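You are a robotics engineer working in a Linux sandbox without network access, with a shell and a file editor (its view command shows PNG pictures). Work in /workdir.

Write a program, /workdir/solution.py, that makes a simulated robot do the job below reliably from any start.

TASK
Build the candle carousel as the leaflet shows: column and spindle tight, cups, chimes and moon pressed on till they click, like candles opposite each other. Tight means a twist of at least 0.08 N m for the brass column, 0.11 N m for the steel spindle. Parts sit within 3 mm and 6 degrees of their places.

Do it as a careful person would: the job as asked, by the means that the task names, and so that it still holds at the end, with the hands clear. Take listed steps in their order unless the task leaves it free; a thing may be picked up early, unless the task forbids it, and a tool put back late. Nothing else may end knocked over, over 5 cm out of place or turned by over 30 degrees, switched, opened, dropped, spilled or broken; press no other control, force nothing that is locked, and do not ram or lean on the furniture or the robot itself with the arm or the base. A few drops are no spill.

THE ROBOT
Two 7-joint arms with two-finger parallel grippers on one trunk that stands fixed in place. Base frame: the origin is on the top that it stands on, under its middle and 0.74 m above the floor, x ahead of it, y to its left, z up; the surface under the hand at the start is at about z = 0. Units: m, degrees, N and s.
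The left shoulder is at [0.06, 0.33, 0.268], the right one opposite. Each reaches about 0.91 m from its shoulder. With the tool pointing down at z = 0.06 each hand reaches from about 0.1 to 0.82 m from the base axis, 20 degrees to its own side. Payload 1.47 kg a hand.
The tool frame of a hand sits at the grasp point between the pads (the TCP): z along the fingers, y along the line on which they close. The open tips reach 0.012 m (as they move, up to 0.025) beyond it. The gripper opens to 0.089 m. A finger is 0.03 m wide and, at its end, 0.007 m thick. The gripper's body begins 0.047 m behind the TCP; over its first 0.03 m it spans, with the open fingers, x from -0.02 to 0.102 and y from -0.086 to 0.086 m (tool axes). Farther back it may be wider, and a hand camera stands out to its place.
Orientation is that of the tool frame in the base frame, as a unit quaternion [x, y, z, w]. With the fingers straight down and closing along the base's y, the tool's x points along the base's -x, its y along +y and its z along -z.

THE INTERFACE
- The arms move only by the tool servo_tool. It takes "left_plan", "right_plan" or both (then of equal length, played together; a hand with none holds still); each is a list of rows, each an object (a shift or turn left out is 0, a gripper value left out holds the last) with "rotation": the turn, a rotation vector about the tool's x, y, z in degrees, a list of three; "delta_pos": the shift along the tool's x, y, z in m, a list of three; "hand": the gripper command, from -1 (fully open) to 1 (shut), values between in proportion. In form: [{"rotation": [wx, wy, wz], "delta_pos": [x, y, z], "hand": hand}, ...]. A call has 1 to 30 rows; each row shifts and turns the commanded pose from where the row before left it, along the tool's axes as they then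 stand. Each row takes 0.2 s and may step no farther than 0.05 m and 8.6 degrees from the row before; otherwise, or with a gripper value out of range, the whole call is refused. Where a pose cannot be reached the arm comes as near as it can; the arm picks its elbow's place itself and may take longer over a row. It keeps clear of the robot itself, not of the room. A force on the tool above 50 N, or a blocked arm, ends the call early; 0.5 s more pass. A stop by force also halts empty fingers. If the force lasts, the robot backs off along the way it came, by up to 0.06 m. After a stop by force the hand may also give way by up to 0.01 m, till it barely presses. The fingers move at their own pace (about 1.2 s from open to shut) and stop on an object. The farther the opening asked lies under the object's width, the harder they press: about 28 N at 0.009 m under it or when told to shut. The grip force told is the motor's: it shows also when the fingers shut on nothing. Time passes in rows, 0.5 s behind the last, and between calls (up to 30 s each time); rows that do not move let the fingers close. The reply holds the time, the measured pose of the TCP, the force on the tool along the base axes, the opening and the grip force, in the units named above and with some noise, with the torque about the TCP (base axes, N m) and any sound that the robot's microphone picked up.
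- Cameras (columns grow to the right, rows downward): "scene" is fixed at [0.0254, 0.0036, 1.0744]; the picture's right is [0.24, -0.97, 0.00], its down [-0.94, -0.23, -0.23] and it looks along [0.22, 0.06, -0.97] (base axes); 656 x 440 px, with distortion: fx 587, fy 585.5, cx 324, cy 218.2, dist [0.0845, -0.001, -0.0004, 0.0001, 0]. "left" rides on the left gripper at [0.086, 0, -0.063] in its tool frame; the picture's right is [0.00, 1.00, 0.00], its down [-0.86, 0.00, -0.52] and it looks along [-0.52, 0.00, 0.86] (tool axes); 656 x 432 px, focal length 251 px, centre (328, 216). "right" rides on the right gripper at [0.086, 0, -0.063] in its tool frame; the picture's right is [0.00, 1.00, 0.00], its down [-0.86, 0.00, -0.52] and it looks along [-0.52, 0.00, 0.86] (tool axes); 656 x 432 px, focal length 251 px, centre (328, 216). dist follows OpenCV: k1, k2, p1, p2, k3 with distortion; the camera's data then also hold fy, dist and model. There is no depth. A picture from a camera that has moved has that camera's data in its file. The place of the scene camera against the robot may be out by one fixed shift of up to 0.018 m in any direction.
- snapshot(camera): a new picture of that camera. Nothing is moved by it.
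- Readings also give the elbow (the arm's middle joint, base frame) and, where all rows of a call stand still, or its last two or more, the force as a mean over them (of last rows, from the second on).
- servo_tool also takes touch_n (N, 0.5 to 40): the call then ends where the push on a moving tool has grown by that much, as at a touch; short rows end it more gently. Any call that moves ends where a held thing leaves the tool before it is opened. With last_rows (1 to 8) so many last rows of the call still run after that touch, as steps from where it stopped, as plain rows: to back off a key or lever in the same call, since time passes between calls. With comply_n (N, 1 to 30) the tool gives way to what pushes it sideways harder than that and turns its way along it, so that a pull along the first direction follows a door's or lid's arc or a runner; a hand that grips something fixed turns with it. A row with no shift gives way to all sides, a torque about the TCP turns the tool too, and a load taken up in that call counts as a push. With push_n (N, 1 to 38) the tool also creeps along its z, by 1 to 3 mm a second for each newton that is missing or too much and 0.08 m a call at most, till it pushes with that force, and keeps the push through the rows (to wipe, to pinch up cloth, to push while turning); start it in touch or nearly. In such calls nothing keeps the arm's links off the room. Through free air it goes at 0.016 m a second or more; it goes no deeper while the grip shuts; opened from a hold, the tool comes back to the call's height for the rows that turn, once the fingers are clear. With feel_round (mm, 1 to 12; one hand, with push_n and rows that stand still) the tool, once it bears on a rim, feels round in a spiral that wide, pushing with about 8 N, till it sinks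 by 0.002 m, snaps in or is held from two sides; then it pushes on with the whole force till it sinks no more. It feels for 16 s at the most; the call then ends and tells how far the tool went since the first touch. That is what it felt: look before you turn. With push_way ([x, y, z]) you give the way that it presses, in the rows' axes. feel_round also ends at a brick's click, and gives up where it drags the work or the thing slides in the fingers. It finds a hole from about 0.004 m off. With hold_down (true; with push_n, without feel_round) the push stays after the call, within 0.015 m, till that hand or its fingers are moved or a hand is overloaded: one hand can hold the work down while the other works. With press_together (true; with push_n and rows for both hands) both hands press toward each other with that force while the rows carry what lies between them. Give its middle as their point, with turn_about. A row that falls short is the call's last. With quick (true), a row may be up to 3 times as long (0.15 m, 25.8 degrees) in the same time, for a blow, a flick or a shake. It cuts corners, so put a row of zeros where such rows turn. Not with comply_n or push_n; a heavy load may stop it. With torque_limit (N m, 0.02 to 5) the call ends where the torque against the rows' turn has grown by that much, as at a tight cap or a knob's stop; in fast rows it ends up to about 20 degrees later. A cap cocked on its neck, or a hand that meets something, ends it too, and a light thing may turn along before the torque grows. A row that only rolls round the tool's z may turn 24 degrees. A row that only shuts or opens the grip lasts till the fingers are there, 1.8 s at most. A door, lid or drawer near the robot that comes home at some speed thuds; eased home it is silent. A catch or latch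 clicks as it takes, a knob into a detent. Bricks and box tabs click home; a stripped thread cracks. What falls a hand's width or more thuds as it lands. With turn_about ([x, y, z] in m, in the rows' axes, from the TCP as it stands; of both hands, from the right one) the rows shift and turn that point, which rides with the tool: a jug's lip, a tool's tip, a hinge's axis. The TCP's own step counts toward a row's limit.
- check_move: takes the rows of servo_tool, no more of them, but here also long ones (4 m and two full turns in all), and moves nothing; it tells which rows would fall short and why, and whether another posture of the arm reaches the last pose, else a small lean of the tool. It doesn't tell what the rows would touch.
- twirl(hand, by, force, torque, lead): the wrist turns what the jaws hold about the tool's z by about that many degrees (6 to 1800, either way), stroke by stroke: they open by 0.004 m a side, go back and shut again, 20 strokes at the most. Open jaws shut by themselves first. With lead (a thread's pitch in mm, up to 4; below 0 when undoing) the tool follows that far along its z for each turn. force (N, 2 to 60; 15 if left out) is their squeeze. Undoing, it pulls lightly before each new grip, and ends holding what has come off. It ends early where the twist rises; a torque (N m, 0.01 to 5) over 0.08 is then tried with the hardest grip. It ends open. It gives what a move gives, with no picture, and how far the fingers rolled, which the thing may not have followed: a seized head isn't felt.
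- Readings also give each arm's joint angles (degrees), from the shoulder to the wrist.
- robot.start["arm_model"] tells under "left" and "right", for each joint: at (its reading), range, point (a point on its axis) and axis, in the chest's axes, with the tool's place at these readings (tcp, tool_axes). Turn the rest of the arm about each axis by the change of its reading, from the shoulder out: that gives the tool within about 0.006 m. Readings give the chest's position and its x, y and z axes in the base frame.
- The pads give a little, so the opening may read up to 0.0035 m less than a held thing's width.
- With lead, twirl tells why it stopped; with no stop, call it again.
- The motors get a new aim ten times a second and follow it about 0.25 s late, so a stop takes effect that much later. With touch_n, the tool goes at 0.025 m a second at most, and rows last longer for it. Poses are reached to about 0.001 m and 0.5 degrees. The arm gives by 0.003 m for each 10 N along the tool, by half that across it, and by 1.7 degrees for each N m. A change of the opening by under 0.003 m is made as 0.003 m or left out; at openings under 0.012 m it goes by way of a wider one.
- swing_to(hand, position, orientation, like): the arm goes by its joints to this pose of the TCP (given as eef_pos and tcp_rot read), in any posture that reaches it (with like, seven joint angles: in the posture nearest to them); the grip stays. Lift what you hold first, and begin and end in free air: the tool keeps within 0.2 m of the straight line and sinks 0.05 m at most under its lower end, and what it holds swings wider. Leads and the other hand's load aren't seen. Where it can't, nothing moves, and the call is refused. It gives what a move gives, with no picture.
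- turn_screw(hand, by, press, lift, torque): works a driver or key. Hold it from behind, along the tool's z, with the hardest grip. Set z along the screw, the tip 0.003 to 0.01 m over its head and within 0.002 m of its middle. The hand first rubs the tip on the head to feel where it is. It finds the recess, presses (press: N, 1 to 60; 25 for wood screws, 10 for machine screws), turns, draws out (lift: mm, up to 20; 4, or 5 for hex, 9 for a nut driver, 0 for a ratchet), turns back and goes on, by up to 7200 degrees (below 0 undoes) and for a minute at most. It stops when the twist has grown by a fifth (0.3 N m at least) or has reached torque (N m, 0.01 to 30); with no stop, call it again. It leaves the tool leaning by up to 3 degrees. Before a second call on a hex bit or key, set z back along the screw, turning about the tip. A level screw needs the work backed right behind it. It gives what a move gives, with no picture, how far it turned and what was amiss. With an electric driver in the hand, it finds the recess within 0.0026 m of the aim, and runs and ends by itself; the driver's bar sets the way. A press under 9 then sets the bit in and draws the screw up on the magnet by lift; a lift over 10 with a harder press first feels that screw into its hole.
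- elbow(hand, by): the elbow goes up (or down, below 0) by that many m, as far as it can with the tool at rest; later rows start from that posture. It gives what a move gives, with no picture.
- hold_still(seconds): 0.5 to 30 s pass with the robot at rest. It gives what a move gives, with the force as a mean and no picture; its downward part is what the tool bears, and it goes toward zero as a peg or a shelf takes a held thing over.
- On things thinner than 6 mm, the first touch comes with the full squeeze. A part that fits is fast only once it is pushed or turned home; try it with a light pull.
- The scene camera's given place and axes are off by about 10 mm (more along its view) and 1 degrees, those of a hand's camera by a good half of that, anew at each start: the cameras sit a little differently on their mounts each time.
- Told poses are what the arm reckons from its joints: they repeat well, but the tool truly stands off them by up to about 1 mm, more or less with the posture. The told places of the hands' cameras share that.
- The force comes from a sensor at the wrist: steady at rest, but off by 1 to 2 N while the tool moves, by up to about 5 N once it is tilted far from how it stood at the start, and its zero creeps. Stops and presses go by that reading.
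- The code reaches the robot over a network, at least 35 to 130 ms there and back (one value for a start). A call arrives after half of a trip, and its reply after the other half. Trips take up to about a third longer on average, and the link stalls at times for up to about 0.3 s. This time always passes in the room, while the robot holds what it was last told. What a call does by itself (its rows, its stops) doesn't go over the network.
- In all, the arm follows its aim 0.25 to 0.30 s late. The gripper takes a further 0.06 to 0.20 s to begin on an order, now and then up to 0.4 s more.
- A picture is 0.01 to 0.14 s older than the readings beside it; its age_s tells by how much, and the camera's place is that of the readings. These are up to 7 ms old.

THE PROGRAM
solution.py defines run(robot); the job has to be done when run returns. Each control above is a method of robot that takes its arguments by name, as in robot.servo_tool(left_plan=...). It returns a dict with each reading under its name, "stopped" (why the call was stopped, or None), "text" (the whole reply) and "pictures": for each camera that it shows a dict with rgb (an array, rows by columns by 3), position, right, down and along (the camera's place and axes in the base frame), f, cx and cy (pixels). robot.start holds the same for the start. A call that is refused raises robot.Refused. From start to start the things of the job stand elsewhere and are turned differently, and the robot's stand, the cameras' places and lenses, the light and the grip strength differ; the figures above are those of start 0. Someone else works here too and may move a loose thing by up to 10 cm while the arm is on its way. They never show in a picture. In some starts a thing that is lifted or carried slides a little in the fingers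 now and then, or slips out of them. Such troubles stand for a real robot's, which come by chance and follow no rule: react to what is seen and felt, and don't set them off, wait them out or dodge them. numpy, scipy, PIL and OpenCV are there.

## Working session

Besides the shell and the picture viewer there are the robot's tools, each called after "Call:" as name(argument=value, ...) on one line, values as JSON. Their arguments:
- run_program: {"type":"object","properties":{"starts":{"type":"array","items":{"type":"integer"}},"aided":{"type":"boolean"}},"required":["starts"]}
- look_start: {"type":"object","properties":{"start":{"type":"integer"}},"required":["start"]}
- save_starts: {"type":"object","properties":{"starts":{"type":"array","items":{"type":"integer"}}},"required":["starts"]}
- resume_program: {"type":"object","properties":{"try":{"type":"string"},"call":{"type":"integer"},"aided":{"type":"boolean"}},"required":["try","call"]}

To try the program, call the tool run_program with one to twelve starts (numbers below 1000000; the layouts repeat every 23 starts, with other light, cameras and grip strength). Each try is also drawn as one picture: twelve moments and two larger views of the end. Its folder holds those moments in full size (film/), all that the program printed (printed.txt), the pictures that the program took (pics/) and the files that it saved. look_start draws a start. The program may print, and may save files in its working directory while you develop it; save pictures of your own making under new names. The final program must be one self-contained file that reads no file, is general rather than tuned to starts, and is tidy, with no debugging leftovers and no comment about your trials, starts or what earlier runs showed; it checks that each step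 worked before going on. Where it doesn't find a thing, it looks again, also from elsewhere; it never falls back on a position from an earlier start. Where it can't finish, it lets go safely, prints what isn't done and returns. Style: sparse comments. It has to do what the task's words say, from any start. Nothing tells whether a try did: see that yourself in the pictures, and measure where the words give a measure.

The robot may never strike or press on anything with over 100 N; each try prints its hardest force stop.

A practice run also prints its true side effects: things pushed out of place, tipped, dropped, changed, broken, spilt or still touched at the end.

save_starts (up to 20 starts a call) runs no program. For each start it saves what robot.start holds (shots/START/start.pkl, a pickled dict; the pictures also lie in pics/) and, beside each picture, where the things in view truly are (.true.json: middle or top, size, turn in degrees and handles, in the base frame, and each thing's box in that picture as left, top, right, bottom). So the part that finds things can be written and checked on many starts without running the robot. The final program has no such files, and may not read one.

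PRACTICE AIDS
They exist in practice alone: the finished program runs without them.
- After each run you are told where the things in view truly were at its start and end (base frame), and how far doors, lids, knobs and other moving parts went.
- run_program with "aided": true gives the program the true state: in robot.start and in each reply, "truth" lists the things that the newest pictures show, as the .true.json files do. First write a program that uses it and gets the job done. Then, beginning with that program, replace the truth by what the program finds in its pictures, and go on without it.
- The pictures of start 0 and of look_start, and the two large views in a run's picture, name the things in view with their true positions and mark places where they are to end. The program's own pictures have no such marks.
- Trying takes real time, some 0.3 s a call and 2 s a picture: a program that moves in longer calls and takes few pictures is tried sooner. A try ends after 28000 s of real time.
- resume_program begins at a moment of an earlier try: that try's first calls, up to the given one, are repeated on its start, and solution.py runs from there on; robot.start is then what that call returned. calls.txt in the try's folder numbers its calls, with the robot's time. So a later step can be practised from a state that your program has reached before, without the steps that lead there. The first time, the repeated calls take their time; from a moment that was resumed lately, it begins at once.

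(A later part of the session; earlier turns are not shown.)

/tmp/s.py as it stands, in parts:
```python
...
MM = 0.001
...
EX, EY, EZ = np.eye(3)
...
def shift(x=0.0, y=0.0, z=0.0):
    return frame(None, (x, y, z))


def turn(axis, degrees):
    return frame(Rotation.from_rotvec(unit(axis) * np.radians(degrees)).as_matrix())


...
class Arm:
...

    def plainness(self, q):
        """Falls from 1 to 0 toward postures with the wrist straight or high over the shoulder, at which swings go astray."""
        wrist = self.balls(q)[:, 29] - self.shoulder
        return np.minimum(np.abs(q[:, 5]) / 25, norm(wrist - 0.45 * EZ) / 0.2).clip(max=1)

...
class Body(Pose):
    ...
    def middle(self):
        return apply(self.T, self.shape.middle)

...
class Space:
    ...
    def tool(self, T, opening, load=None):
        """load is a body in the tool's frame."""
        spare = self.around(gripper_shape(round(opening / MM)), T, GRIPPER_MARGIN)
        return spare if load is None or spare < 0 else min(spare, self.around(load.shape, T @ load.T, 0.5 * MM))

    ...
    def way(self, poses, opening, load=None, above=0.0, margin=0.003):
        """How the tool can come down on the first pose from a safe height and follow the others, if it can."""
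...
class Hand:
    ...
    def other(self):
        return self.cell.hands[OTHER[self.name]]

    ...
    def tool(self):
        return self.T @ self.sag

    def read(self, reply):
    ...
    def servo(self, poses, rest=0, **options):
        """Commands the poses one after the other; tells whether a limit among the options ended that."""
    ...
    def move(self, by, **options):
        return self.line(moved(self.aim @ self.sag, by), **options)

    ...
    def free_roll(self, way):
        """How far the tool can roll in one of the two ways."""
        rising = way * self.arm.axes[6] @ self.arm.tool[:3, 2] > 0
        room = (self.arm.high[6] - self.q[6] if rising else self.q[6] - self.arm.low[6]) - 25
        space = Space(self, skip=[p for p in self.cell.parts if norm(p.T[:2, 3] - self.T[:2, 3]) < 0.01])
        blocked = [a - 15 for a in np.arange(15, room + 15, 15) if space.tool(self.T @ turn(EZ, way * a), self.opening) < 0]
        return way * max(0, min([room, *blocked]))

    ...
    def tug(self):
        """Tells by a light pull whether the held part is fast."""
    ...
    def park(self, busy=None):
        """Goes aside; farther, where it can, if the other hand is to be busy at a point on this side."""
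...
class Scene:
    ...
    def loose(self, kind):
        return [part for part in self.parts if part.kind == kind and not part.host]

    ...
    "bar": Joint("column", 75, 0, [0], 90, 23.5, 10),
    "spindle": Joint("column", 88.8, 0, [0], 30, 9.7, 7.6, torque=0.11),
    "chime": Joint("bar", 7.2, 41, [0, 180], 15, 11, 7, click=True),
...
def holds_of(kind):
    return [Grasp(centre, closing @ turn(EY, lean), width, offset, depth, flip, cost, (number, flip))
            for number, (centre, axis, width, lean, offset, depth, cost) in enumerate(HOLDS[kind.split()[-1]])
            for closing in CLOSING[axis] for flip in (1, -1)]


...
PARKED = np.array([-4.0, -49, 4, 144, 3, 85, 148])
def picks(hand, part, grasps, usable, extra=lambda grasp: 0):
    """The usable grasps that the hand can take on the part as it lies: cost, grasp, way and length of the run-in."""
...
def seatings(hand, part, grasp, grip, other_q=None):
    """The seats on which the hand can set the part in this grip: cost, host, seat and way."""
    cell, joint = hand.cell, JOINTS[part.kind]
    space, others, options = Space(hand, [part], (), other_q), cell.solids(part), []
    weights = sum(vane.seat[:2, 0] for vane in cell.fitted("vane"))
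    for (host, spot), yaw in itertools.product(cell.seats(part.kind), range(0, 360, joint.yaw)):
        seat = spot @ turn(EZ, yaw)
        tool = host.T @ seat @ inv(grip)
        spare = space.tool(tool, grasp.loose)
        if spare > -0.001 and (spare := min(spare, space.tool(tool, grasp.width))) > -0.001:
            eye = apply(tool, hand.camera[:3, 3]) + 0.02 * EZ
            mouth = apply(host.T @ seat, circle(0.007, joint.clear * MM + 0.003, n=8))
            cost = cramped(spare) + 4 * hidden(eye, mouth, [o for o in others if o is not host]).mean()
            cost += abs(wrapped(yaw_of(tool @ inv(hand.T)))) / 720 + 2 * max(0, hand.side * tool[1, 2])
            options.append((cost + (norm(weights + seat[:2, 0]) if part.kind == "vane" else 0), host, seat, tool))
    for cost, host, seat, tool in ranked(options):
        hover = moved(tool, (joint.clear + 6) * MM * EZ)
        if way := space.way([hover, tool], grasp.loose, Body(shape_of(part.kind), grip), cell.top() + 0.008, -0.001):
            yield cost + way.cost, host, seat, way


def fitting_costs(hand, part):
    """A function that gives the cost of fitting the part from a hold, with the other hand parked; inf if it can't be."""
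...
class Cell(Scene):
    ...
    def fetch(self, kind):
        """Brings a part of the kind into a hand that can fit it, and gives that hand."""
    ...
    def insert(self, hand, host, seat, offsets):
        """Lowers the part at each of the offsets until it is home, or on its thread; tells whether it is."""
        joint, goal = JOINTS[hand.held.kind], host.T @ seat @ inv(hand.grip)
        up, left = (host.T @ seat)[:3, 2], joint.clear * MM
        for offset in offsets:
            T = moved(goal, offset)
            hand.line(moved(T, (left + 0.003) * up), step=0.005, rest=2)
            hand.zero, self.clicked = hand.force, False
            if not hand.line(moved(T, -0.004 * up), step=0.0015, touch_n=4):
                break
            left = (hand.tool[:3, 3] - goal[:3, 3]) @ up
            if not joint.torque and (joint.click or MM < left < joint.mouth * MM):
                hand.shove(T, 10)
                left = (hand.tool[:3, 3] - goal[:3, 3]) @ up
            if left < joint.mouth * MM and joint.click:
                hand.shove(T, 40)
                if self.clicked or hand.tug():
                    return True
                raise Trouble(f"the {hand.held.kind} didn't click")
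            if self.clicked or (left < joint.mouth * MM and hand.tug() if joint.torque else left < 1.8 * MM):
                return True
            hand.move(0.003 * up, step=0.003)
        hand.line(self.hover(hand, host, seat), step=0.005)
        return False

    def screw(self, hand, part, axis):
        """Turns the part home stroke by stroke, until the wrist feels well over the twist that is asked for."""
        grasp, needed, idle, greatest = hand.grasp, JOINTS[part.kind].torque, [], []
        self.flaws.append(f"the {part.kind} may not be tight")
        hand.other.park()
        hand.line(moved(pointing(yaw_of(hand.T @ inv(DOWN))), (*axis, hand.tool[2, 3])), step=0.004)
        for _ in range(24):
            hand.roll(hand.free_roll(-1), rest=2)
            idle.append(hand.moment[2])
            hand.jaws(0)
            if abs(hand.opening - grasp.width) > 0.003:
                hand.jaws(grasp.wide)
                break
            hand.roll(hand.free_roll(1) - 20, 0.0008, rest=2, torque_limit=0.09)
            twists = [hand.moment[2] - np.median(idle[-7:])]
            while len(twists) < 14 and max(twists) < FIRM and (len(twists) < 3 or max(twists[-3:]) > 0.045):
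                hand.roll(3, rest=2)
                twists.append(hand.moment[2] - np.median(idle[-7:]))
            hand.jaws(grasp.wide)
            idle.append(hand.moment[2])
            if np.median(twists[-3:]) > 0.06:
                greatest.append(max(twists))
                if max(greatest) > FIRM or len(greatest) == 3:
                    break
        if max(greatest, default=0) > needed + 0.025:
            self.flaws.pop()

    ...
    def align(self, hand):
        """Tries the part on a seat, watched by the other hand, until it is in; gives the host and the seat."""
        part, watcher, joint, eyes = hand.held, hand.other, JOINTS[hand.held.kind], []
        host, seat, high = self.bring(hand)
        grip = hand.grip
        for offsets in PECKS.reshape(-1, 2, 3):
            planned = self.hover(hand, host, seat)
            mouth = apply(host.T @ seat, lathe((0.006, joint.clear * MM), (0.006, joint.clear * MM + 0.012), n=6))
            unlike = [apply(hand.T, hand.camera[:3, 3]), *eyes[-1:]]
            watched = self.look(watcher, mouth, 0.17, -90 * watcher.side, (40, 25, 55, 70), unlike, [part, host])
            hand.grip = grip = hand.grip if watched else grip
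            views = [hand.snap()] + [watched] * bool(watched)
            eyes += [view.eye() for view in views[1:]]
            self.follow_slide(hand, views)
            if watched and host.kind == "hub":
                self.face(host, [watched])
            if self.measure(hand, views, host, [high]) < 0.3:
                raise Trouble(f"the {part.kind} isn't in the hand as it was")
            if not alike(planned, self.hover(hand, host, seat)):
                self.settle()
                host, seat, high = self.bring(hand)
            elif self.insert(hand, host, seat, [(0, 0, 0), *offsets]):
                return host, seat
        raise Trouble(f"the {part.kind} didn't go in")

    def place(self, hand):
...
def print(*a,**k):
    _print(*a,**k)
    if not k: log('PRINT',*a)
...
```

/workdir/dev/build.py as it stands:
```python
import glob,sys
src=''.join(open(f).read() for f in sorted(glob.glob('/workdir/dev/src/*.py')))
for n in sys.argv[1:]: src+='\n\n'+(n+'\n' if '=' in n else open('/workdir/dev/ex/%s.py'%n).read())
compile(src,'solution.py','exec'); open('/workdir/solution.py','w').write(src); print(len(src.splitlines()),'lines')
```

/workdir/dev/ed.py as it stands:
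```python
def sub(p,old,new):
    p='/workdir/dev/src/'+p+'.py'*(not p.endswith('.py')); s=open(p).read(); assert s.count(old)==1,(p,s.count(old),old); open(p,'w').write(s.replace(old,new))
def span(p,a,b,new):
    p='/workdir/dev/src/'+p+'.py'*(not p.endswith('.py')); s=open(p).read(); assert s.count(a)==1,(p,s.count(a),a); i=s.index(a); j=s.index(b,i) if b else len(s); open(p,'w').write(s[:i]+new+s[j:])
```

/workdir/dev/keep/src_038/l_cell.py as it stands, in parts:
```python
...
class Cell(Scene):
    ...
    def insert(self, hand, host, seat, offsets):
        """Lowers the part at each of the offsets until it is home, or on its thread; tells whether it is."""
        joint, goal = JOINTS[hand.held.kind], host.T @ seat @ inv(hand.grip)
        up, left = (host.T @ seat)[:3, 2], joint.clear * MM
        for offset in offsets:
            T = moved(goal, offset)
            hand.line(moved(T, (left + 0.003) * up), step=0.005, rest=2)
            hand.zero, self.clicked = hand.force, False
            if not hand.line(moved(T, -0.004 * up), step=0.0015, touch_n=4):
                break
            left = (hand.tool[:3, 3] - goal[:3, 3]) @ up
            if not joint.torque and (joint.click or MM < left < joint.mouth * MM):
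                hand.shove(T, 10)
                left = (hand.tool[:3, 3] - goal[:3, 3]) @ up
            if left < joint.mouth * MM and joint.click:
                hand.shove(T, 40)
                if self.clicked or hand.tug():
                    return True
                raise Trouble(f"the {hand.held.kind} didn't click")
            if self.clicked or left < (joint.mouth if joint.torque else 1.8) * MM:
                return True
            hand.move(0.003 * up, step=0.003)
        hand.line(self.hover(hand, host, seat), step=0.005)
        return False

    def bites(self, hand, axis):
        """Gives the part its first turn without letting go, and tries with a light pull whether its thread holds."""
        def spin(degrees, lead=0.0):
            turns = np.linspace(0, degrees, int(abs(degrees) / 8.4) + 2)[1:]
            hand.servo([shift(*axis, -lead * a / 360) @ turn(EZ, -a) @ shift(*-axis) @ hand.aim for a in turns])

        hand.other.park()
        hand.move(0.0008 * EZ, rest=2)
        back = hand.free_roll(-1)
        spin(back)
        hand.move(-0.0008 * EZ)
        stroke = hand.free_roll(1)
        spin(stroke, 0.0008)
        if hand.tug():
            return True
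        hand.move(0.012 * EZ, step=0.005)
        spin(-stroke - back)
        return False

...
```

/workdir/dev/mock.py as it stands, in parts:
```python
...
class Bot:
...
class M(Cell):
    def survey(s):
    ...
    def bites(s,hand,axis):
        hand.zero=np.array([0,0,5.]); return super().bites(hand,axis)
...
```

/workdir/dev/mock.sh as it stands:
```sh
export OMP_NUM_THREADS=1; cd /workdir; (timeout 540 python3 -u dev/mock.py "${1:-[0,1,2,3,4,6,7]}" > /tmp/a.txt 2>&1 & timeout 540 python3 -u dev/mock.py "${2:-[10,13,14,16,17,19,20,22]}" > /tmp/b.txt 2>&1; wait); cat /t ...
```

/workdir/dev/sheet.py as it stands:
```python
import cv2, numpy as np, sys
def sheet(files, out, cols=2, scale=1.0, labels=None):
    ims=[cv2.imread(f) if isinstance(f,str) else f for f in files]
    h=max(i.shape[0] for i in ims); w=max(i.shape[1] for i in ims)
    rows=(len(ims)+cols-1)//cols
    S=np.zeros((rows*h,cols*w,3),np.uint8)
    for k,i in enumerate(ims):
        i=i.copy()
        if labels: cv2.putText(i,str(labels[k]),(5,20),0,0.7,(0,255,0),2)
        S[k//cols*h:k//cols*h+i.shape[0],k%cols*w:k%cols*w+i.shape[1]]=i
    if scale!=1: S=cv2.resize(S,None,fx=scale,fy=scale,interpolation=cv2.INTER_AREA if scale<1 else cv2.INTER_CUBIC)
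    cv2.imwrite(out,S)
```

Call:
run_program(starts=[71,73,120,75], aided=true)

```text
start 71: the program ran to its end; ended at 2760 s after 3173 calls; force stops 0; side effects: cc spire is still touched; picture: runs/042_start71/film.png
truly, at the start (base frame, m): carousel base middle [0.335, -0.08, 0.013], turned 13.0 degrees; purple spell candle middle [0.244, 0.282, 0.054], turned -87.0 degrees; white spell candle middle [0.314, 0.285, 0.054], turned -87.0 degrees; purple spell candle middle [0.384, 0.289, 0.054], turned -87.0 degrees; white spell candle middle [0.454, 0.292, 0.054], turned -87.0 degrees; bell bar middle [0.197, -0.24, 0.01], turned 64.0 degrees; rotor hub middle [0.402, -0.253, 0.035], turned 66.0 degrees; rotor vane middle [0.302, -0.423, 0.02], turned -90.0 degrees; rotor vane middle [0.36, -0.423, 0.02], turned -90.0 degrees; rotor vane middle [0.418, -0.423, 0.02], turned -90.0 degrees; rotor vane middle [0.476, -0.423, 0.02], turned -90.0 degrees; candle cup middle [0.248, 0.207, 0.032], turned -87.0 degrees; candle cup middle [0.318, 0.21, 0.032], turned -87.0 degrees; candle cup middle [0.388, 0.214, 0.032], turned -87.0 degrees; candle cup middle [0.458, 0.217, 0.032], turned -87.0 degrees; brass column middle [0.427, 0.136, 0.058], turned -87.0 degrees
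truly, at the end (base frame, m): carousel base middle [0.325, -0.079, 0.013], turned 9.0 degrees; purple spell candle middle [0.244, 0.282, 0.054], turned -87.0 degrees; white spell candle middle [0.314, 0.285, 0.054], turned -87.0 degrees; bell bar middle [0.325, -0.079, 0.099], turned 101.0 degrees; rotor hub middle [0.402, -0.253, 0.035], turned 66.0 degrees; rotor vane middle [0.102, -0.488, 0.01], turned -114.0 degrees; rotor vane middle [0.302, -0.423, 0.02], turned -90.0 degrees; rotor vane middle [0.36, -0.423, 0.02], turned -90.0 degrees; rotor vane middle [0.418, -0.423, 0.02], turned -90.0 degrees; rotor vane middle [0.476, -0.423, 0.02], turned -90.0 degrees; candle cup middle [0.248, 0.207, 0.032], turned -87.0 degrees; candle cup middle [0.318, 0.21, 0.032], turned -87.0 degrees; candle cup middle [0.388, 0.214, 0.032], turned -87.0 degrees; candle cup middle [0.458, 0.217, 0.032], turned -87.0 degrees; brass column middle [0.325, -0.079, 0.064], turned -94.0 degrees; steel spindle middle [0.325, -0.079, 0.155], turned -92.0 degrees
Trouble: the spindle didn't go in.
Trouble: the spindle didn't go in.
Trouble: the spindle didn't go in.
Trouble: the spindle didn't go in.
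Trouble: the spindle didn't go in.
Trouble: the spindle didn't go in.
Trouble: the spindle didn't go in.
Trouble: the spindle didn't go in.
Trouble: the spindle didn't go in.
ERR TimeoutError('cap') [('travel', 1132), ('<genexpr>', 1132), ('glide', 1095), ('swing', 1080), ('_spy', 2601), ('call', 1864)]
end: unfitted 18 calls 1935 t 2760 wall 4001 cpu 125

start 73: the program ran to its end; ended at 1052 s after 842 calls; force stops 0; side effects: none; picture: runs/042_start73/film.png
truly, at the start (base frame, m): carousel base middle [0.295, 0.047, 0.013], turned 4.0 degrees; white spell candle middle [0.275, 0.416, 0.054], turned -90.0 degrees; purple spell candle middle [0.345, 0.416, 0.054], turned -90.0 degrees; white spell candle middle [0.415, 0.416, 0.054], turned -90.0 degrees; bell bar middle [0.135, -0.083, 0.02], turned -42.0 degrees; rotor hub middle [0.355, -0.134, 0.035], turned -90.0 degrees; rotor vane middle [0.018, -0.204, 0.01], turned 161.0 degrees; rotor vane middle [0.252, -0.273, 0.02], turned -90.0 degrees; rotor vane middle [0.31, -0.273, 0.02], turned -90.0 degrees; rotor vane middle [0.368, -0.273, 0.02], turned -90.0 degrees; rotor vane middle [0.455, -0.267, 0.014], turned -144.0 degrees; candle cup middle [0.205, 0.341, 0.032], turned -90.0 degrees; candle cup middle [0.275, 0.341, 0.032], turned -90.0 degrees; candle cup middle [0.345, 0.341, 0.032], turned -90.0 degrees; candle cup middle [0.415, 0.341, 0.032], turned -90.0 degrees; brass column middle [0.38, 0.261, 0.058], turned -90.0 degrees
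truly, at the end (base frame, m): carousel base middle [0.293, 0.049, 0.013], turned 4.0 degrees; white spell candle middle [0.275, 0.416, 0.054], turned -90.0 degrees; purple spell candle middle [0.345, 0.416, 0.054], turned -90.0 degrees; white spell candle middle [0.415, 0.416, 0.054], turned -90.0 degrees; bell bar middle [0.293, 0.049, 0.099], turned -177.0 degrees; rotor hub middle [0.355, -0.134, 0.035], turned -90.0 degrees; rotor vane middle [0.018, -0.204, 0.01], turned 161.0 degrees; rotor vane middle [0.252, -0.273, 0.02], turned -90.0 degrees; rotor vane middle [0.31, -0.273, 0.02], turned -90.0 degrees; rotor vane middle [0.368, -0.273, 0.02], turned -90.0 degrees; rotor vane middle [0.455, -0.267, 0.014], turned -144.0 degrees; candle cup middle [0.275, 0.341, 0.032], turned -90.0 degrees; candle cup middle [0.415, 0.341, 0.032], turned -90.0 degrees; brass column middle [0.293, 0.049, 0.064], turned -130.0 degrees; steel spindle middle [0.293, 0.049, 0.14], turned -145.0 degrees; copper chime middle [0.265, -0.119, 0.032], turned -90.0 degrees
Trouble: the column didn't go in.
ERR ZeroDivisionError('division by zero') [('run', 2593), ('run', 2441), ('build', 2429), ('advance', 2421), ('<lambda>', 2584)]
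end: unfitted 17 calls 658 t 1052 wall 1408 cpu 67

start 120: the program ran to its end; ended at 2155 s after 2208 calls; force stops 0; side effects: none; picture: runs/042_start120/film.png
truly, at the start (base frame, m): carousel base middle [0.351, -0.058, 0.013], turned -169.0 degrees; purple spell candle middle [0.255, 0.266, 0.054], turned -90.0 degrees; white spell candle middle [0.325, 0.266, 0.054], turned -90.0 degrees; purple spell candle middle [0.395, 0.266, 0.054], turned -90.0 degrees; white spell candle middle [0.465, 0.266, 0.054], turned -90.0 degrees; bell bar middle [0.196, -0.278, 0.009], turned 86.0 degrees; rotor hub middle [0.411, -0.341, 0.035], turned 169.0 degrees; rotor vane middle [0.094, -0.447, 0.01], turned -65.0 degrees; rotor vane middle [0.302, -0.423, 0.02], turned -90.0 degrees; rotor vane middle [0.36, -0.423, 0.02], turned -90.0 degrees; rotor vane middle [0.418, -0.423, 0.02], turned -90.0 degrees; rotor vane middle [0.437, -0.241, 0.014], turned -159.0 degrees; candle cup middle [0.255, 0.191, 0.032], turned -90.0 degrees; candle cup middle [0.325, 0.191, 0.032], turned -90.0 degrees; candle cup middle [0.395, 0.191, 0.032], turned -90.0 degrees; candle cup middle [0.465, 0.191, 0.032], turned -90.0 degrees
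truly, at the end (base frame, m): carousel base middle [0.348, -0.056, 0.013], turned -169.0 degrees; purple spell candle middle [0.255, 0.266, 0.054], turned -90.0 degrees; white spell candle middle [0.325, 0.266, 0.054], turned -90.0 degrees; purple spell candle middle [0.395, 0.266, 0.054], turned -90.0 degrees; white spell candle middle [0.465, 0.266, 0.054], turned -90.0 degrees; bell bar middle [0.348, -0.056, 0.099], turned -80.0 degrees; rotor hub middle [0.411, -0.341, 0.035], turned 169.0 degrees; rotor vane middle [0.094, -0.447, 0.01], turned -65.0 degrees; rotor vane middle [0.302, -0.423, 0.02], turned -90.0 degrees; rotor vane middle [0.36, -0.423, 0.02], turned -90.0 degrees; rotor vane middle [0.418, -0.423, 0.02], turned -90.0 degrees; rotor vane middle [0.437, -0.241, 0.014], turned -159.0 degrees; candle cup middle [0.255, 0.191, 0.032], turned -90.0 degrees; candle cup middle [0.325, 0.191, 0.032], turned -90.0 degrees; candle cup middle [0.395, 0.191, 0.032], turned -90.0 degrees; candle cup middle [0.465, 0.191, 0.032], turned -90.0 degrees
Trouble: the spindle didn't go in.
Trouble: the spindle didn't go in.
Trouble: the spindle didn't go in.
Trouble: the spindle didn't go in.
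Trouble: the spindle didn't go in.
ERR ZeroDivisionError('division by zero') [('run', 2593), ('run', 2441), ('build', 2429), ('advance', 2421), ('<lambda>', 2584)]
end: unfitted 17 calls 1399 t 2155 wall 2876 cpu 83

start 75: the program ran to its end; ended at 2962 s after 3098 calls; force stops 0; side effects: cc spire is still touched; picture: runs/042_start75/film.png
truly, at the start (base frame, m): carousel base middle [0.336, 0.032, 0.013], turned 53.0 degrees; purple spell candle middle [0.248, 0.372, 0.054], turned -90.0 degrees; white spell candle middle [0.318, 0.371, 0.054], turned -90.0 degrees; purple spell candle middle [0.388, 0.371, 0.054], turned -90.0 degrees; white spell candle middle [0.458, 0.37, 0.054], turned -90.0 degrees; bell bar middle [0.25, -0.199, 0.028], turned -90.0 degrees; rotor hub middle [0.447, -0.123, 0.027], turned -130.0 degrees; rotor vane middle [0.101, -0.246, 0.01], turned -15.0 degrees; rotor vane middle [0.246, -0.352, 0.018], turned 108.0 degrees; rotor vane middle [0.36, -0.323, 0.02], turned -90.0 degrees; rotor vane middle [0.418, -0.323, 0.02], turned -90.0 degrees; rotor vane middle [0.476, -0.323, 0.02], turned -90.0 degrees; candle cup middle [0.247, 0.297, 0.032], turned -90.0 degrees; candle cup middle [0.317, 0.296, 0.032], turned -90.0 degrees; candle cup middle [0.387, 0.296, 0.032], turned -90.0 degrees; candle cup middle [0.457, 0.295, 0.032], turned -90.0 degrees
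truly, at the end (base frame, m): carousel base middle [0.337, 0.034, 0.013], turned 54.0 degrees; purple spell candle middle [0.248, 0.372, 0.054], turned -90.0 degrees; white spell candle middle [0.318, 0.371, 0.054], turned -90.0 degrees; purple spell candle middle [0.388, 0.371, 0.054], turned -90.0 degrees; bell bar middle [0.337, 0.034, 0.099], turned -37.0 degrees; rotor hub middle [0.447, -0.123, 0.027], turned -130.0 degrees; rotor vane middle [0.246, -0.352, 0.018], turned 108.0 degrees; rotor vane middle [0.36, -0.323, 0.02], turned -90.0 degrees; rotor vane middle [0.418, -0.323, 0.02], turned -90.0 degrees; rotor vane middle [0.476, -0.323, 0.02], turned -90.0 degrees; candle cup middle [0.247, 0.297, 0.032], turned -90.0 degrees; candle cup middle [0.317, 0.296, 0.032], turned -90.0 degrees; candle cup middle [0.387, 0.296, 0.032], turned -90.0 degrees; candle cup middle [0.457, 0.295, 0.032], turned -90.0 degrees; brass column middle [0.337, 0.034, 0.064], turned -109.0 degrees; steel spindle middle [0.337, 0.035, 0.153], turned -72.0 degrees
Trouble: the spindle didn't go in.
Trouble: the spindle didn't go in.
Trouble: the spindle didn't go in.
Trouble: the spindle didn't go in.
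Trouble: the spindle didn't go in.
Trouble: the spindle didn't go in.
Trouble: the spindle didn't go in.
Trouble: the spindle didn't go in.
ERR TimeoutError('cap') [('_i', 2611), ('insert', 2278), ('line', 1001), ('servo', 983), ('_spy', 2601), ('call', 1864)]
end: unfitted 18 calls 1967 t 2962 wall 4000 cpu 158
```

```bash
cd /workdir && grep -A400 "fetch spindle" runs/042_start75/log.txt | grep -A60 "> insert" | grep -v SPY | cut -c1-120 | head -34; for s in 71 73 120 75; do echo $s $(grep -c "< tug False" runs/042_start$s/log.txt) $(grep -c "< tug True" runs/042_start$s/log.txt); done
```

```text
#299 t486 > insert left column
#300 t488   . servo l [336.4  32.7 157. ] F [-0.7  0.7 -0.7] Mz 0.00 o 15.6 q [ 47  -7   0 138   2  49 -66]
#301 t490   . servo l [336.1  32.2 151.4] F [-0.5  0.   0.1] Mz -0.01 o 15.6 q [ 47  -7   0 138   2  48 -66] !! stopped 
#301 t490 > tug left
#302 t491   . servo l [336.1  32.2 151.4] F [ 0.2 -0.5 -2.3] Mz -0.01 o 15.6 q [ 47  -7   0 138   2  48 -66]
#303 t492   . servo l [336.2  32.1 153.3] F [-0.3  0.4 -1.6] Mz -0.01 o 15.6 q [ 47  -7   0 138   2  48 -66]
#304 t494   . servo l [336.1  32.5 154.6] F [-0.5  0.8 -0.7] Mz 0.00 o 15.6 q [ 47  -7   0 138   2  48 -66]
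#305 t495   . servo l [336.1  32.5 155.1] F [-0.6  0.7 -0.7] Mz 0.00 o 15.6 q [ 47  -7   0 138   2  48 -66]
#305 t495 < tug False 
#306 t496   . servo l [336.2  32.7 158.2] F [-0.6  0.7 -0.8] Mz 0.00 o 15.6 q [ 47  -7   0 138   2  49 -66]
#307 t498   . servo l [337.   32.7 154.6] F [-0.5  0.6 -0.7] Mz -0.01 o 15.6 q [ 47  -7   0 138   2  48 -66]
#308 t499   . servo l [336.3  32.6 151.5] F [-0.6  0.3 -1.1] Mz -0.01 o 15.6 q [ 47  -7   0 138   2  48 -66] !! stopped 
#308 t499 > tug left
#309 t500   . servo l [336.7  32.4 155. ] F [-0.5  0.8 -0.7] Mz 0.00 o 15.6 q [ 47  -7   0 138   2  48 -66]
#309 t500 < tug False 
#310 t501   . servo l [336.7  32.6 157.6] F [-0.6  0.6 -0.6] Mz -0.01 o 15.6 q [ 47  -7   0 138   2  49 -66]
#311 t503   . servo l [335.6  33.3 156.8] F [-0.4  0.5 -0.7] Mz -0.02 o 15.6 q [ 47  -7   0 138   2  49 -66]
#312 t505   . servo l [336.3  32.5 151.6] F [-0.1 -0.1  0.4] Mz 0.00 o 15.6 q [ 47  -7   0 138   2  48 -66] !! stopped i
#312 t505 > tug left
#313 t506   . servo l [336.2  32.6 151.6] F [ 2.8 -1.9 -2.8] Mz -0.02 o 15.6 q [ 47  -7   0 138   2  48 -66]
#314 t507   . servo l [335.8  32.8 154. ] F [-0.1  0.2 -1.1] Mz 0.00 o 15.6 q [ 46  -7   0 138   2  48 -66]
#315 t509   . servo l [335.8  32.8 154.4] F [-0.5  0.7 -0.7] Mz 0.00 o 15.6 q [ 46  -7   0 138   2  48 -66]
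#316 t510   . servo l [335.7  33.  155.9] F [-0.5  0.6 -0.7] Mz -0.01 o 15.6 q [ 46  -7   0 138   2  48 -66]
#316 t510 < tug False 
#317 t511   . servo l [335.8  32.8 158.7] F [-0.5  0.5 -0.8] Mz -0.01 o 15.6 q [ 46  -8   0 138   2  49 -66]
#318 t512   . servo l [336.7  32.3 160.2] F [-0.6  0.8 -0.6] Mz -0.01 o 15.6 q [ 46  -8   0 137   2  49 -66]
#318 t512 < insert False left [ 0.3 -0.4 15.7] 
#319 t513   . servo r [376.  -77.7 203.3] F [-0.7  0.7 -0.6] Mz -0.15 o 25.6 q [-10   3  16 138  66  82  39]
#319 t513 travel right False cpu 0.8
#320 t518   . swing r [ 347.1 -300.8  275.1] F [-0.2  0.4 -0.1] Mz -0.01 o 25.6 q [ -6 -39   9 142   6  76 150] off 2
#321 t523   . swing r [155.  -73.2 275. ] F [-0.1  0.1 -0.7] Mz 0.00 o 25.6 q [114 -67  -1 171 -58  77 -82] off 3
#322 t524   . swing r [212.1 -40.4 229.3] F [-0.1  0.1 -0.8] Mz -0.01 o 25.6 q [106 -58 -19 173 -80  63 -77] off 4
#323 t524   . snap right
#324 t524   . snap left
71 145 1
73 41 2
120 90 2
75 122 1
```

```bash
cd /workdir && for s in 73 120; do echo == $s; grep -A160 "> screw left spindle" runs/042_start$s/log.txt | cut -c1-130 | awk '/SPY/{printf " bar %s\n",$5; next} /servo/{match($0,/Mz [^ ]*/); printf "%s %s",$1,substr($0,RSTART,RLENGTH)}' | tr '\n' ';' | cut -c1-1900; echo; done
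```

```text
== 73
#592 Mz -0.02 bar -176.0;#593 Mz -0.01 bar -176.0;#594 Mz -0.02 bar -176.0;#595 Mz 0.00 bar -176.0;#596 Mz -0.03 bar -176.0;#597 Mz 0.00 bar -176.0;#598 Mz -0.01 bar -176.0;#599 Mz 0.00 bar -176.0;#600 Mz 0.00 bar -176.0;#601 Mz -0.02 bar -176.0;#602 Mz 0.00 bar -176.0;#603 Mz 0.01 bar -176.0;#604 Mz -0.01 bar -176.0;#605 Mz -0.01 bar -176.0;#606 Mz 0.01 bar -176.0;#607 Mz -0.02 bar -176.0;#608 Mz 0.00 bar -176.0;#609 Mz 0.00 bar -176.0;#610 Mz -0.01 bar -176.0;#611 Mz 0.00 bar -176.0;#612 Mz 0.00 bar -176.0;#613 Mz -0.03 bar -176.0;#614 Mz -0.01 bar -176.0;#615 Mz 0.01 bar -176.0;#616 Mz -0.01 bar -176.0;#617 Mz -0.01 bar -176.0;#618 Mz 0.00 bar -176.0;#619 Mz -0.03 bar -176.0;#620 Mz -0.01 bar -176.0;#621 Mz 0.00 bar -176.0;#622 Mz -0.01 bar -176.0;#623 Mz -0.02 bar -176.0;#624 Mz 0.00 bar -176.0;#625 Mz -0.01 bar -176.0;#626 Mz -0.02 bar -176.0;#627 Mz -0.01 bar -176.0;#628 Mz -0.01 bar -176.0;#629 Mz 0.00 bar -176.0;#630 Mz 0.01 bar -176.0;#631 Mz -0.02 bar -176.0;#632 Mz 0.00 bar -176.0;#633 Mz 0.02 bar -176.0;#634 Mz 0.01 bar -176.0;#635 Mz 0.00 bar -176.0;#636 Mz -0.01 bar -176.0;#637 Mz -0.01 bar -176.0;#638 Mz -0.01 bar -176.0;#639 Mz 0.00 bar -176.0;#640 Mz -0.01 bar -176.0;#641 Mz -0.01 bar -176.0;#642 Mz -0.01 bar -176.0;#643 Mz -0.13 bar -169.0;#644 Mz 0.13 bar -171.0;#645 Mz 0.11 bar -175.0;#646 Mz 0.15 bar -176.0;#647 Mz 0.15 bar -177.0;#648 Mz 0.15 bar -177.0;#649 Mz 0.13 bar -177.0;#650 Mz 0.13 bar -177.0;#651 Mz 0.09 bar -177.0;#652 Mz 0.11 bar -177.0;#653 Mz 0.14 bar -177.0;#654 Mz 0.16 bar -177.0;#655 Mz 0.00 bar -177.0;#656 Mz -0.01 bar -177.0;

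== 120
#1342 Mz -0.15#1344 Mz 0.01 bar -80.0;#1345 Mz 0.02 bar -80.0;#1346 Mz 0.02 bar -80.0;#1347 Mz -0.01 bar -80.0;#1348 Mz 0.02 bar -80.0;#1349 Mz 0.01 bar -80.0;#1350 Mz 0.01 bar -80.0;#1351 Mz 0.01 bar -80.0;#1352 Mz 0.01 bar -80.0;#1353 Mz 0.02 bar -80.0;#1354 Mz 0.00 bar -80.0;#1355 Mz 0.02 bar -80.0;#1356 Mz 0.01 bar -80.0;#1357 Mz 0.01 bar -80.0;#1358 Mz 0.02 bar -80.0;#1359 Mz -0.01 bar -80.0;#1360 Mz 0.01 bar -80.0;#1361 Mz 0.02 bar -80.0;#1362 Mz 0.00 bar -80.0;#1363 Mz 0.01 bar -80.0;#1364 Mz 0.03 bar -80.0;#1365 Mz -0.01 bar -80.0;#1366 Mz 0.01 bar -80.0;#1367 Mz 0.03 bar -80.0;#1368 Mz 0.01 bar -80.0;#1369 Mz 0.01 bar -80.0;#1370 Mz 0.03 bar -80.0;#1371 Mz 0.01 bar -80.0;#1372 Mz 0.00 bar -80.0;#1373 Mz 0.02 bar -80.0;#1374 Mz 0.00 bar -80.0;#1375 Mz 0.01 bar -80.0;#1376 Mz 0.01 bar -80.0;#1377 Mz -0.01 bar -80.0;#1378 Mz 0.01 bar -80.0;#1379 Mz 0.02 bar -80.0;#1380 Mz 0.01 bar -80.0;#1381 Mz 0.01 bar -80.0;#1382 Mz -0.01 bar -80.0;#1383 Mz -0.01 bar -80.0;#1384 Mz 0.01 bar -80.0;#1385 Mz 0.02 bar -80.0;#1386 Mz 0.01 bar -80.0;#1387 Mz 0.00 bar -80.0;#1388 Mz 0.01 bar -80.0;#1389 Mz -0.08 bar -69.0;#1390 Mz 0.13 bar -71.0;#1391 Mz 0.11 bar -74.0;#1392 Mz 0.10 bar -77.0;#1393 Mz 0.13 bar -80.0;#1394 Mz 0.15 bar -80.0;#1395 Mz 0.18 bar -80.0;#1396 Mz 0.00 bar -80.0;#1397 Mz 0.00 bar -80.0;
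```

```bash
cd /workdir && cat > /tmp/e.py <<'EOF'
exec(open('/workdir/dev/ed.py').read())
sub('l_cell','''            if self.clicked or (left < joint.mouth * MM and hand.tug() if joint.torque else left < 1.8 * MM):
''','''            if self.clicked or left < (joint.mouth if joint.torque else 1.8) * MM:
''')
sub('l_cell','''    def screw(self, hand, part, axis):''','''    def bites(self, hand, axis):
        """Gives the part its first turn without letting go, and tries with a light pull whether its thread holds."""
        def spin(degrees, lead=0.0):
            turns = np.linspace(0, degrees, int(abs(degrees) / 8.4) + 2)[1:]
            hand.servo([shift(*axis, -lead * a / 360) @ turn(EZ, -a) @ shift(*-axis) @ hand.aim for a in turns])

        hand.other.park()
        stroke = hand.free_roll(1)
        spin(stroke, 0.0008)
        if hand.tug():
            return True
        hand.move(0.012 * EZ, step=0.005)
        spin(-stroke)
        return False

    def screw(self, hand, part, axis):''')
sub('l_cell','''may not be tight")
        hand.other.park()
''','''may not be tight")
''')
sub('l_cell','''[(0, 0, 0), *offsets]):
                return host, seat
''','''[(0, 0, 0), *offsets]):
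                if not joint.torque or self.bites(hand, (host.T @ seat)[:2, 3]):
                    return host, seat
''')
sub('d_kin','''    def plainness(self, q):''','''    def roll_room(self, q, way):
        rising = way * self.axes[6] @ self.tool[:3, 2] > 0
        return (self.high[6] - q[..., 6] if rising else q[..., 6] - self.low[6]) - 25

    def plainness(self, q):''')
sub('g_hand','''        rising = way * self.arm.axes[6] @ self.arm.tool[:3, 2] > 0
        room = (self.arm.high[6] - self.q[6] if rising else self.q[6] - self.arm.low[6]) - 25
''','''        room = self.arm.roll_room(self.q, way)
''')
sub('k_plan','''            yield cost + way.cost, host, seat, way
''','''            # A thread needs room for a first turn forward: turning a caught spindle back would loosen the column.
            postures = way.postures[hand.arm.roll_room(way.postures, 1) > 190] if joint.torque else way.postures
            if len(postures):
                yield cost + way.cost, host, seat, way._replace(postures=postures)
''')
sub('j_grasp','30, 9.7, 7.6, torque=0.11','30, 9.7, 7.3, torque=0.11')
EOF
python3 /tmp/e.py; sed -i "s/^traced(Hand,'tug'.*$/traced(Cell,'bites',lambda r,s,*a:r)/" dev/ex/dbg.py; python3 dev/build.py; bash dev/mock.sh "[0,20,2]" "[10,1,4]"
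```

```text
2468 lines
      1 Trouble: the vane has to be laid down anew.
      1 0 bar/r0 .. hub/r HO[ 38 -21  13] van/l0 van/r1 van/r0(0.4) van/r1(0.3) DOWN([ 26. -20.   3.] tilt 89) HO[ 37 -20  13] van/l1(0.3) HO[ 29 -21  11] moo/l BAD31 | t 1297 calls 814 cpu 29
      1 Trouble: the bar has to be laid down anew.
      1 20 DOWN([20. -6.  1.] tilt 0) bar/r0 .. hub/r van/r2 HO[ 29 -20  19] van/l1 van/r0(0.4) van/r0(0.4) HO[ 38 -21  26] van/l0(0.4) HO[ 37 -22  24] moo/l  | t 1277 calls 800 cpu 26
     13 Trouble: the spindle lies where it can't be grasped.
      1 2 bar/l5 BAD49 | t 465 calls 249 cpu 43
      1 10 bar/r0 .. hub/r van/r2 van/r3 van/r1(0.3) van/r1(0.3) HO[ 37 -20  19] van/l1(0.3) HO[ 37 -21  11] moo/l BAD94 | t 1153 calls 756 cpu 24
      1 Trouble: the left hand found no way aside.
      1 Trouble: the vane has to be laid down anew.
      1 1 bar/r3 .. hub/r van/r1 van/r0 van/r1(0.3) van/r0(0.4) DOWN([ 34. -22.   3.] tilt 105) HO[ 38 -21  13] van/l0(0.4) HO[ 37 -22  12] moo/l BAD47 | t 1212 calls 781 cpu 54
      1 Trouble: the left hand found no way aside.
      1 4 bar/r3 .. hub/r van/r0 HO[ 38 -21  13] van/l0 van/r0(0.4) van/r0(0.4) van/r1(0.3) HO[ 37 -22  12] moo/l BAD57 | t 1191 calls 754 cpu 60
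```

```bash
cd /workdir && cat dev/mock.py | head -120; cat dev/lib.py
```

```text
exec(open('/workdir/dev/lib.py').read())
class Refused(Exception): pass
class Bot:
    Refused=Refused
    def __init__(s,k):
        s.start=pickle.load(open('/workdir/shots/%d/start.pkl'%k,'rb')); s.t=0; s.n=0
        s.arm={h:Arm(s.start['arm_model'][h],shift(*s.start['chest position'])) for h in HANDS}
        s.q={h:np.array(s.start[h+'_joint angles'],float) for h in HANDS}; s.o={h:WIDE for h in HANDS}; s.aim={h:s.arm[h].pose(s.q[h])[0] for h in HANDS}; s.width=0
    def reply(s):
        r={'stopped':None,'text':''}; s.n+=1
        for h in HANDS:
            T=s.arm[h].pose(s.q[h])[0]
            r.update({h+'_joint angles':s.q[h],h+'_opening':s.o[h],h+'_tcp_rot':Rotation.from_matrix(T[:3,:3]).as_quat(),h+'_eef_pos':T[:3,3],h+'_moment':np.zeros(3),h+'_contact_force':np.zeros(3)})
        return r
    def swing_to(s,hand,position,like,orientation):
        s.t+=0.8+np.abs(s.q[hand]-like).max()/45; s.q[hand]=np.array(like); s.aim[hand]=s.arm[hand].pose(s.q[hand])[0]; return s.reply()
    def snapshot(s,camera): s.t+=0.8; return s.reply()
    def servo_tool(s,left_plan=None,right_plan=None,**k):
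        h='left' if left_plan else 'right'; s.t+=0.5
        for row in left_plan or right_plan:
            s.t+=0.2
            if 'hand' in row: s.o[h]=max((1-row['hand'])/2*WIDE,s.width if row['hand']==1 else 0); s.t+=1
            s.aim[h]=s.aim[h]@twist(np.r_[row.get('delta_pos',[0,0,0]),np.radians(row.get('rotation',[0,0,0]))])
            q,ok=s.arm[h].solve(s.aim[h],s.q[h][None]); s.q[h]=q[0]
            if not ok[0] or s.arm[h].room(q[0])<0: s.bad=getattr(s,'bad',0)+1
        return s.reply()
class V:
    def __init__(s,h): s.e=apply(h.T,h.camera[:3,3]); s.error=Pose(); s.screens=[]
    def eye(s): return s.e
    def likeness(s,*a): return 0.5
def _snap(h): h.cell.call('snapshot',camera=h.name); return V(h)
Hand.snap=_snap
fit=lambda *a,**k:None; Body.carrier=None
rating=lambda *a,**k:(0.8,1)
_close=Hand.close_on
def close_on(h,part,g): h.cell.robot.width=g.width; _close(h,part,g)
Hand.close_on=close_on
VERB=len(sys.argv)>2
class M(Cell):
    def survey(s):
        parts,boards,leaf,wall=pickle.load(open('/workdir/dev/v/det%d.pkl'%s.k,'rb'))
        if VERB or 1:
            n=[len(list(s.scan(h,SURVEY,0.27))) for h in (s.hands['right'],s.hands['left'])]; s.out=['survey%s'%n]
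        s.wall=side_wall(wall-0.012); s.leaflet=easel(leaf,213); s.back=back_wall(leaf[0,3]+0.185); s.clutter=[]
        s.boards=[Body(Solid([block((-145, 145), (-120, 120), (0, 18))], 12),T) for T in boards]
        s.parts=[Part(k,T) for k,T in parts]; s.base=s.parts[0]
        if s.k==13: s.parts=[p for p in s.parts if p.T[1,3]>-0.5]
        for kind in s.missing():
            if kind=='spindle': s.parts.append(Part(kind,moved(s.loose('column')[0].T,(0.065,0,0))))
            elif kind=='vane': s.parts.append(Part(kind,upright((0.018,-0.204,0.003),40)@turn(EX,90)))
            else: s.parts.append(Part(kind,upright((0.407,0.434,0.004) if s.k==16 else (0.465,0.216,0.004))))
    def inspect(s,part):
        views=s.look_round(part.skin(24),0.12+part.shape.radius,2,[part])
        if len(views)<2: s.out.append('views%d'%len(views))
        return part,views
    def look(s,hand,*a,**k):
        v=super().look(hand,*a,**k)
        if v is None and s.base: s.out.append('nolook(%s)'%hand.name[0])
        return v
    def hand_over(s,g):
        super().hand_over(g); s.out.append('HO%s'%(g.other.held.T[:3,3]*100).round().astype(int))
        if VERB: print('   handover',g.other.held.T[:3,3],g.grasp.centre,g.other.grasp.family)
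        return g.other
    def insert(s,hand,host,seat,offsets):
        hand.line(host.T@seat@inv(hand.grip)); sp=Space(hand,[hand.held]).tool(hand.T,hand.grasp.loose)
        s.out.append('%s/%s'%(hand.held.kind[:3],hand.name[0])+(str(hand.grasp.family[0]) if hand.held.kind in('vane','bar') else '')+('(%.1f)'%(sp*1000) if sp<0.001 else ''))
        if VERB: print(hand.held.kind,hand.name,hand.grasp.family,'q',hand.q.round(),'spare %.1f'%(sp*1000),'t %.0f cpu %.0f'%(s.robot.t,time.process_time()))
        return True
    def bites(s,hand,axis):
        hand.zero=np.array([0,0,5.]); return super().bites(hand,axis)
    def screw(s,hand,part,axis):
        hand.roll(hand.free_roll(-1)); a=hand.free_roll(1); s.out.append('roll%.0f'%a); hand.roll(a)
    def drag(s,hand,part,way):
        tool=way.poses[3]; by=way.poses[4][:3,3]-tool[:3,3]; super().drag(hand,part,way); part.T=moved(part.T,by); s.out.append('DRAG(%s %s tilt %.0f)'%(hand.name[0],(by*1000).round(),tilt_of(tool@inv(DOWN))))
    def set_down(s,hand):
        p=hand.held; super().set_down(hand); p.T=moved(p.T,-hovering(p.shape,p.T[None],s.floor)[0]*EZ); s.out.append('DOWN(%s tilt %.0f)'%((p.middle()*100).round(),tilt_of(p.T)))
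for k in eval(sys.argv[1]):
    c=M(Bot(k)); c.k=k; t=time.process_time()
    try: c.build()
    except Trouble as e: print('GAVE UP',e)
    print(k,' '.join(c.out),'BAD%d'%c.robot.bad if hasattr(c.robot,'bad') else '','| t %.0f calls %d cpu %.0f'%(c.robot.t,c.robot.n,time.process_time()-t))
import glob,pickle,sys,time,json
for _f in sorted(glob.glob('/workdir/dev/src/*.py')): exec(compile(open(_f).read(),_f,'exec'))
sys.path.insert(0,'/workdir/dev')
from sheet import sheet
np.set_printoptions(precision=2,suppress=True,linewidth=200)
def draw(view,bodies,centre=None,half=60,scale=4,others=(),gamma=1.0,rot=True):
    c=view.project(apply(bodies[0].T,bodies[0].shape.middle)) if centre is None else np.array(centre,float)
    half=np.broadcast_to(half,2)
    o=np.round(c-half); M=np.array([[scale,0,-o[0]*scale],[0,scale,-o[1]*scale]],float)
    im=cv2.warpAffine(view.rgb[:,:,::-1].copy(),M,(int(2*half[0]*scale),int(2*half[1]*scale)),flags=cv2.INTER_CUBIC)
    im=(255*np.clip(im/255,0,1)**gamma).astype(np.uint8)
    for b in bodies:
        idx,outer=view.contour(b,list(others)+list(bodies),500)
        if len(idx)==0: continue
        _,uv,n=view.lines(b,idx)
        for p,k in zip((uv-o)*scale,outer>0.5):
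            if scale>2: cv2.circle(im,(int(p[0]*8),int(p[1]*8)),8,(255,0,0) if k else (0,160,0),-1,cv2.LINE_AA,3)
            elif 0<=p[0]<im.shape[1]-1 and 0<=p[1]<im.shape[0]-1: im[int(p[1]+.5),int(p[0]+.5)]=(255,0,0) if k else (0,200,0)
    return cv2.rotate(im,cv2.ROTATE_180) if rot else im
```

```bash
cd /workdir && cat > dev/t_sp.py <<'EOF'
import sys
sys.argv=['x','[]']
exec(open('/workdir/dev/mock.py').read())
k=2
c=M(Bot(k)); c.k=k
c.survey()
for kind in ('column','bar'): c.place(c.fetch(kind))
sp=c.loose('spindle')[0]; print('spindle',sp.T[:3,3],'base',c.base.T[:3,3], 'wall',c.wall.T[1,3])
for h in c.hands.values():
    h.other.park(sp.middle())
    f=fitting_costs(h,sp)
    hs=holds_of('spindle'); print(h.name,len(hs),[round(f(x),1) for x in hs[:3]])
    print(' picks',[round(x[0],1) for x in itertools.islice(picks(h,sp,hs,lambda g:True),3)])
    print(' seat',[(round(x[0],1),x[3].postures[0].round()) for x in seatings(h,sp,hs[0],hs[0].grip,PARKED)])
EOF
python3 dev/t_sp.py; grep -n "def cheapest" -A6 dev/src/*.py; grep -n "def ranked" -A3 dev/src/*.py
```

```text
spindle [ 0.42 -0.46  0.02] base [ 0.34 -0.08  0.  ] wall 0.5
left 48 [np.float64(0.2), np.float64(0.2), np.float64(0.2)]
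 picks []
 seat [(np.float64(0.2), array([ 87.,  10., -32., 117.,   6.,  55., 155.])), (np.float64(0.2), array([ 56.,   8.,  -0., 117.,   0.,  55., 130.])), (np.float64(0.4), array([ 52.,   8.,   4., 117.,  -1.,  55., 100.])), (np.float64(1.6), array([ 30.,  46.,  49.,  75., 146., -75.,  63.])), (np.float64(0.6), array([ 52.,   8.,   4., 117.,  -1.,  55.,  70.])), (np.float64(1.5), array([  82.,   46.,  -49.,   75., -145.,  -75.,   46.])), (np.float64(0.7), array([ 52.,   8.,   4., 117.,  -1.,  55.,  40.])), (np.float64(1.3), array([  82.,   46.,  -49.,   75., -145.,  -75.,   76.])), (np.float64(0.9), array([  86.,   50.,  -59.,   75., -138.,  -77.,  162.])), (np.float64(1.2), array([  82.,   46.,  -49.,   75., -145.,  -75.,  106.])), (np.float64(1.1), array([  82.,   46.,  -49.,   75., -145.,  -75.,  136.]))]
right 48 [np.float64(0.6), np.float64(0.6), np.float64(0.6)]
 picks []
 seat [(np.float64(0.6), array([ 110.,  -34.,  -63.,  140.,  -34.,   61., -154.])), (np.float64(1.2), array([  57.,  -15.,  -14.,  142.,   -5.,   53., -148.])), (np.float64(0.4), array([  92.,   23.,  -63.,  111., -156.,  -60.,  -55.])), (np.float64(1.1), array([  57.,  -15.,  -14.,  142.,   -5.,   53., -118.])), (np.float64(0.5), array([  92.,   23.,  -63.,  111., -156.,  -60.,  -85.])), (np.float64(1.0), array([ 57., -15., -14., 142.,  -5.,  53., -88.])), (np.float64(0.5), array([ -8.,  23.,  63., 111., 156., -60., -67.])), (np.float64(0.9), array([ 57., -15., -14., 142.,  -5.,  53., -58.])), (np.float64(0.5), array([ -8.,  23.,  63., 111., 156., -60., -97.])), (np.float64(0.8), array([  6., -18.,  35., 142.,  13.,  54., -41.])), (np.float64(0.6), array([  -8.,   23.,   63.,  111.,  156.,  -60., -127.])), (np.float64(0.7), array([  -8.,   23.,   63.,  111.,  156.,  -60., -157.]))]
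dev/src/j_grasp.py:113:def cheapest(options, tries):
dev/src/j_grasp.py-114-    """The cheapest of the first few options, each of which begins with its cost."""
dev/src/j_grasp.py-115-    return min(itertools.islice(options, tries), key=lambda option: option[0], default=None)
dev/src/j_grasp.py-116-
dev/src/j_grasp.py-117-
dev/src/j_grasp.py-118-def ranked(options):
dev/src/j_grasp.py-119-    return sorted(options, key=lambda option: option[0])
dev/src/j_grasp.py:118:def ranked(options):
dev/src/j_grasp.py-119-    return sorted(options, key=lambda option: option[0])
```

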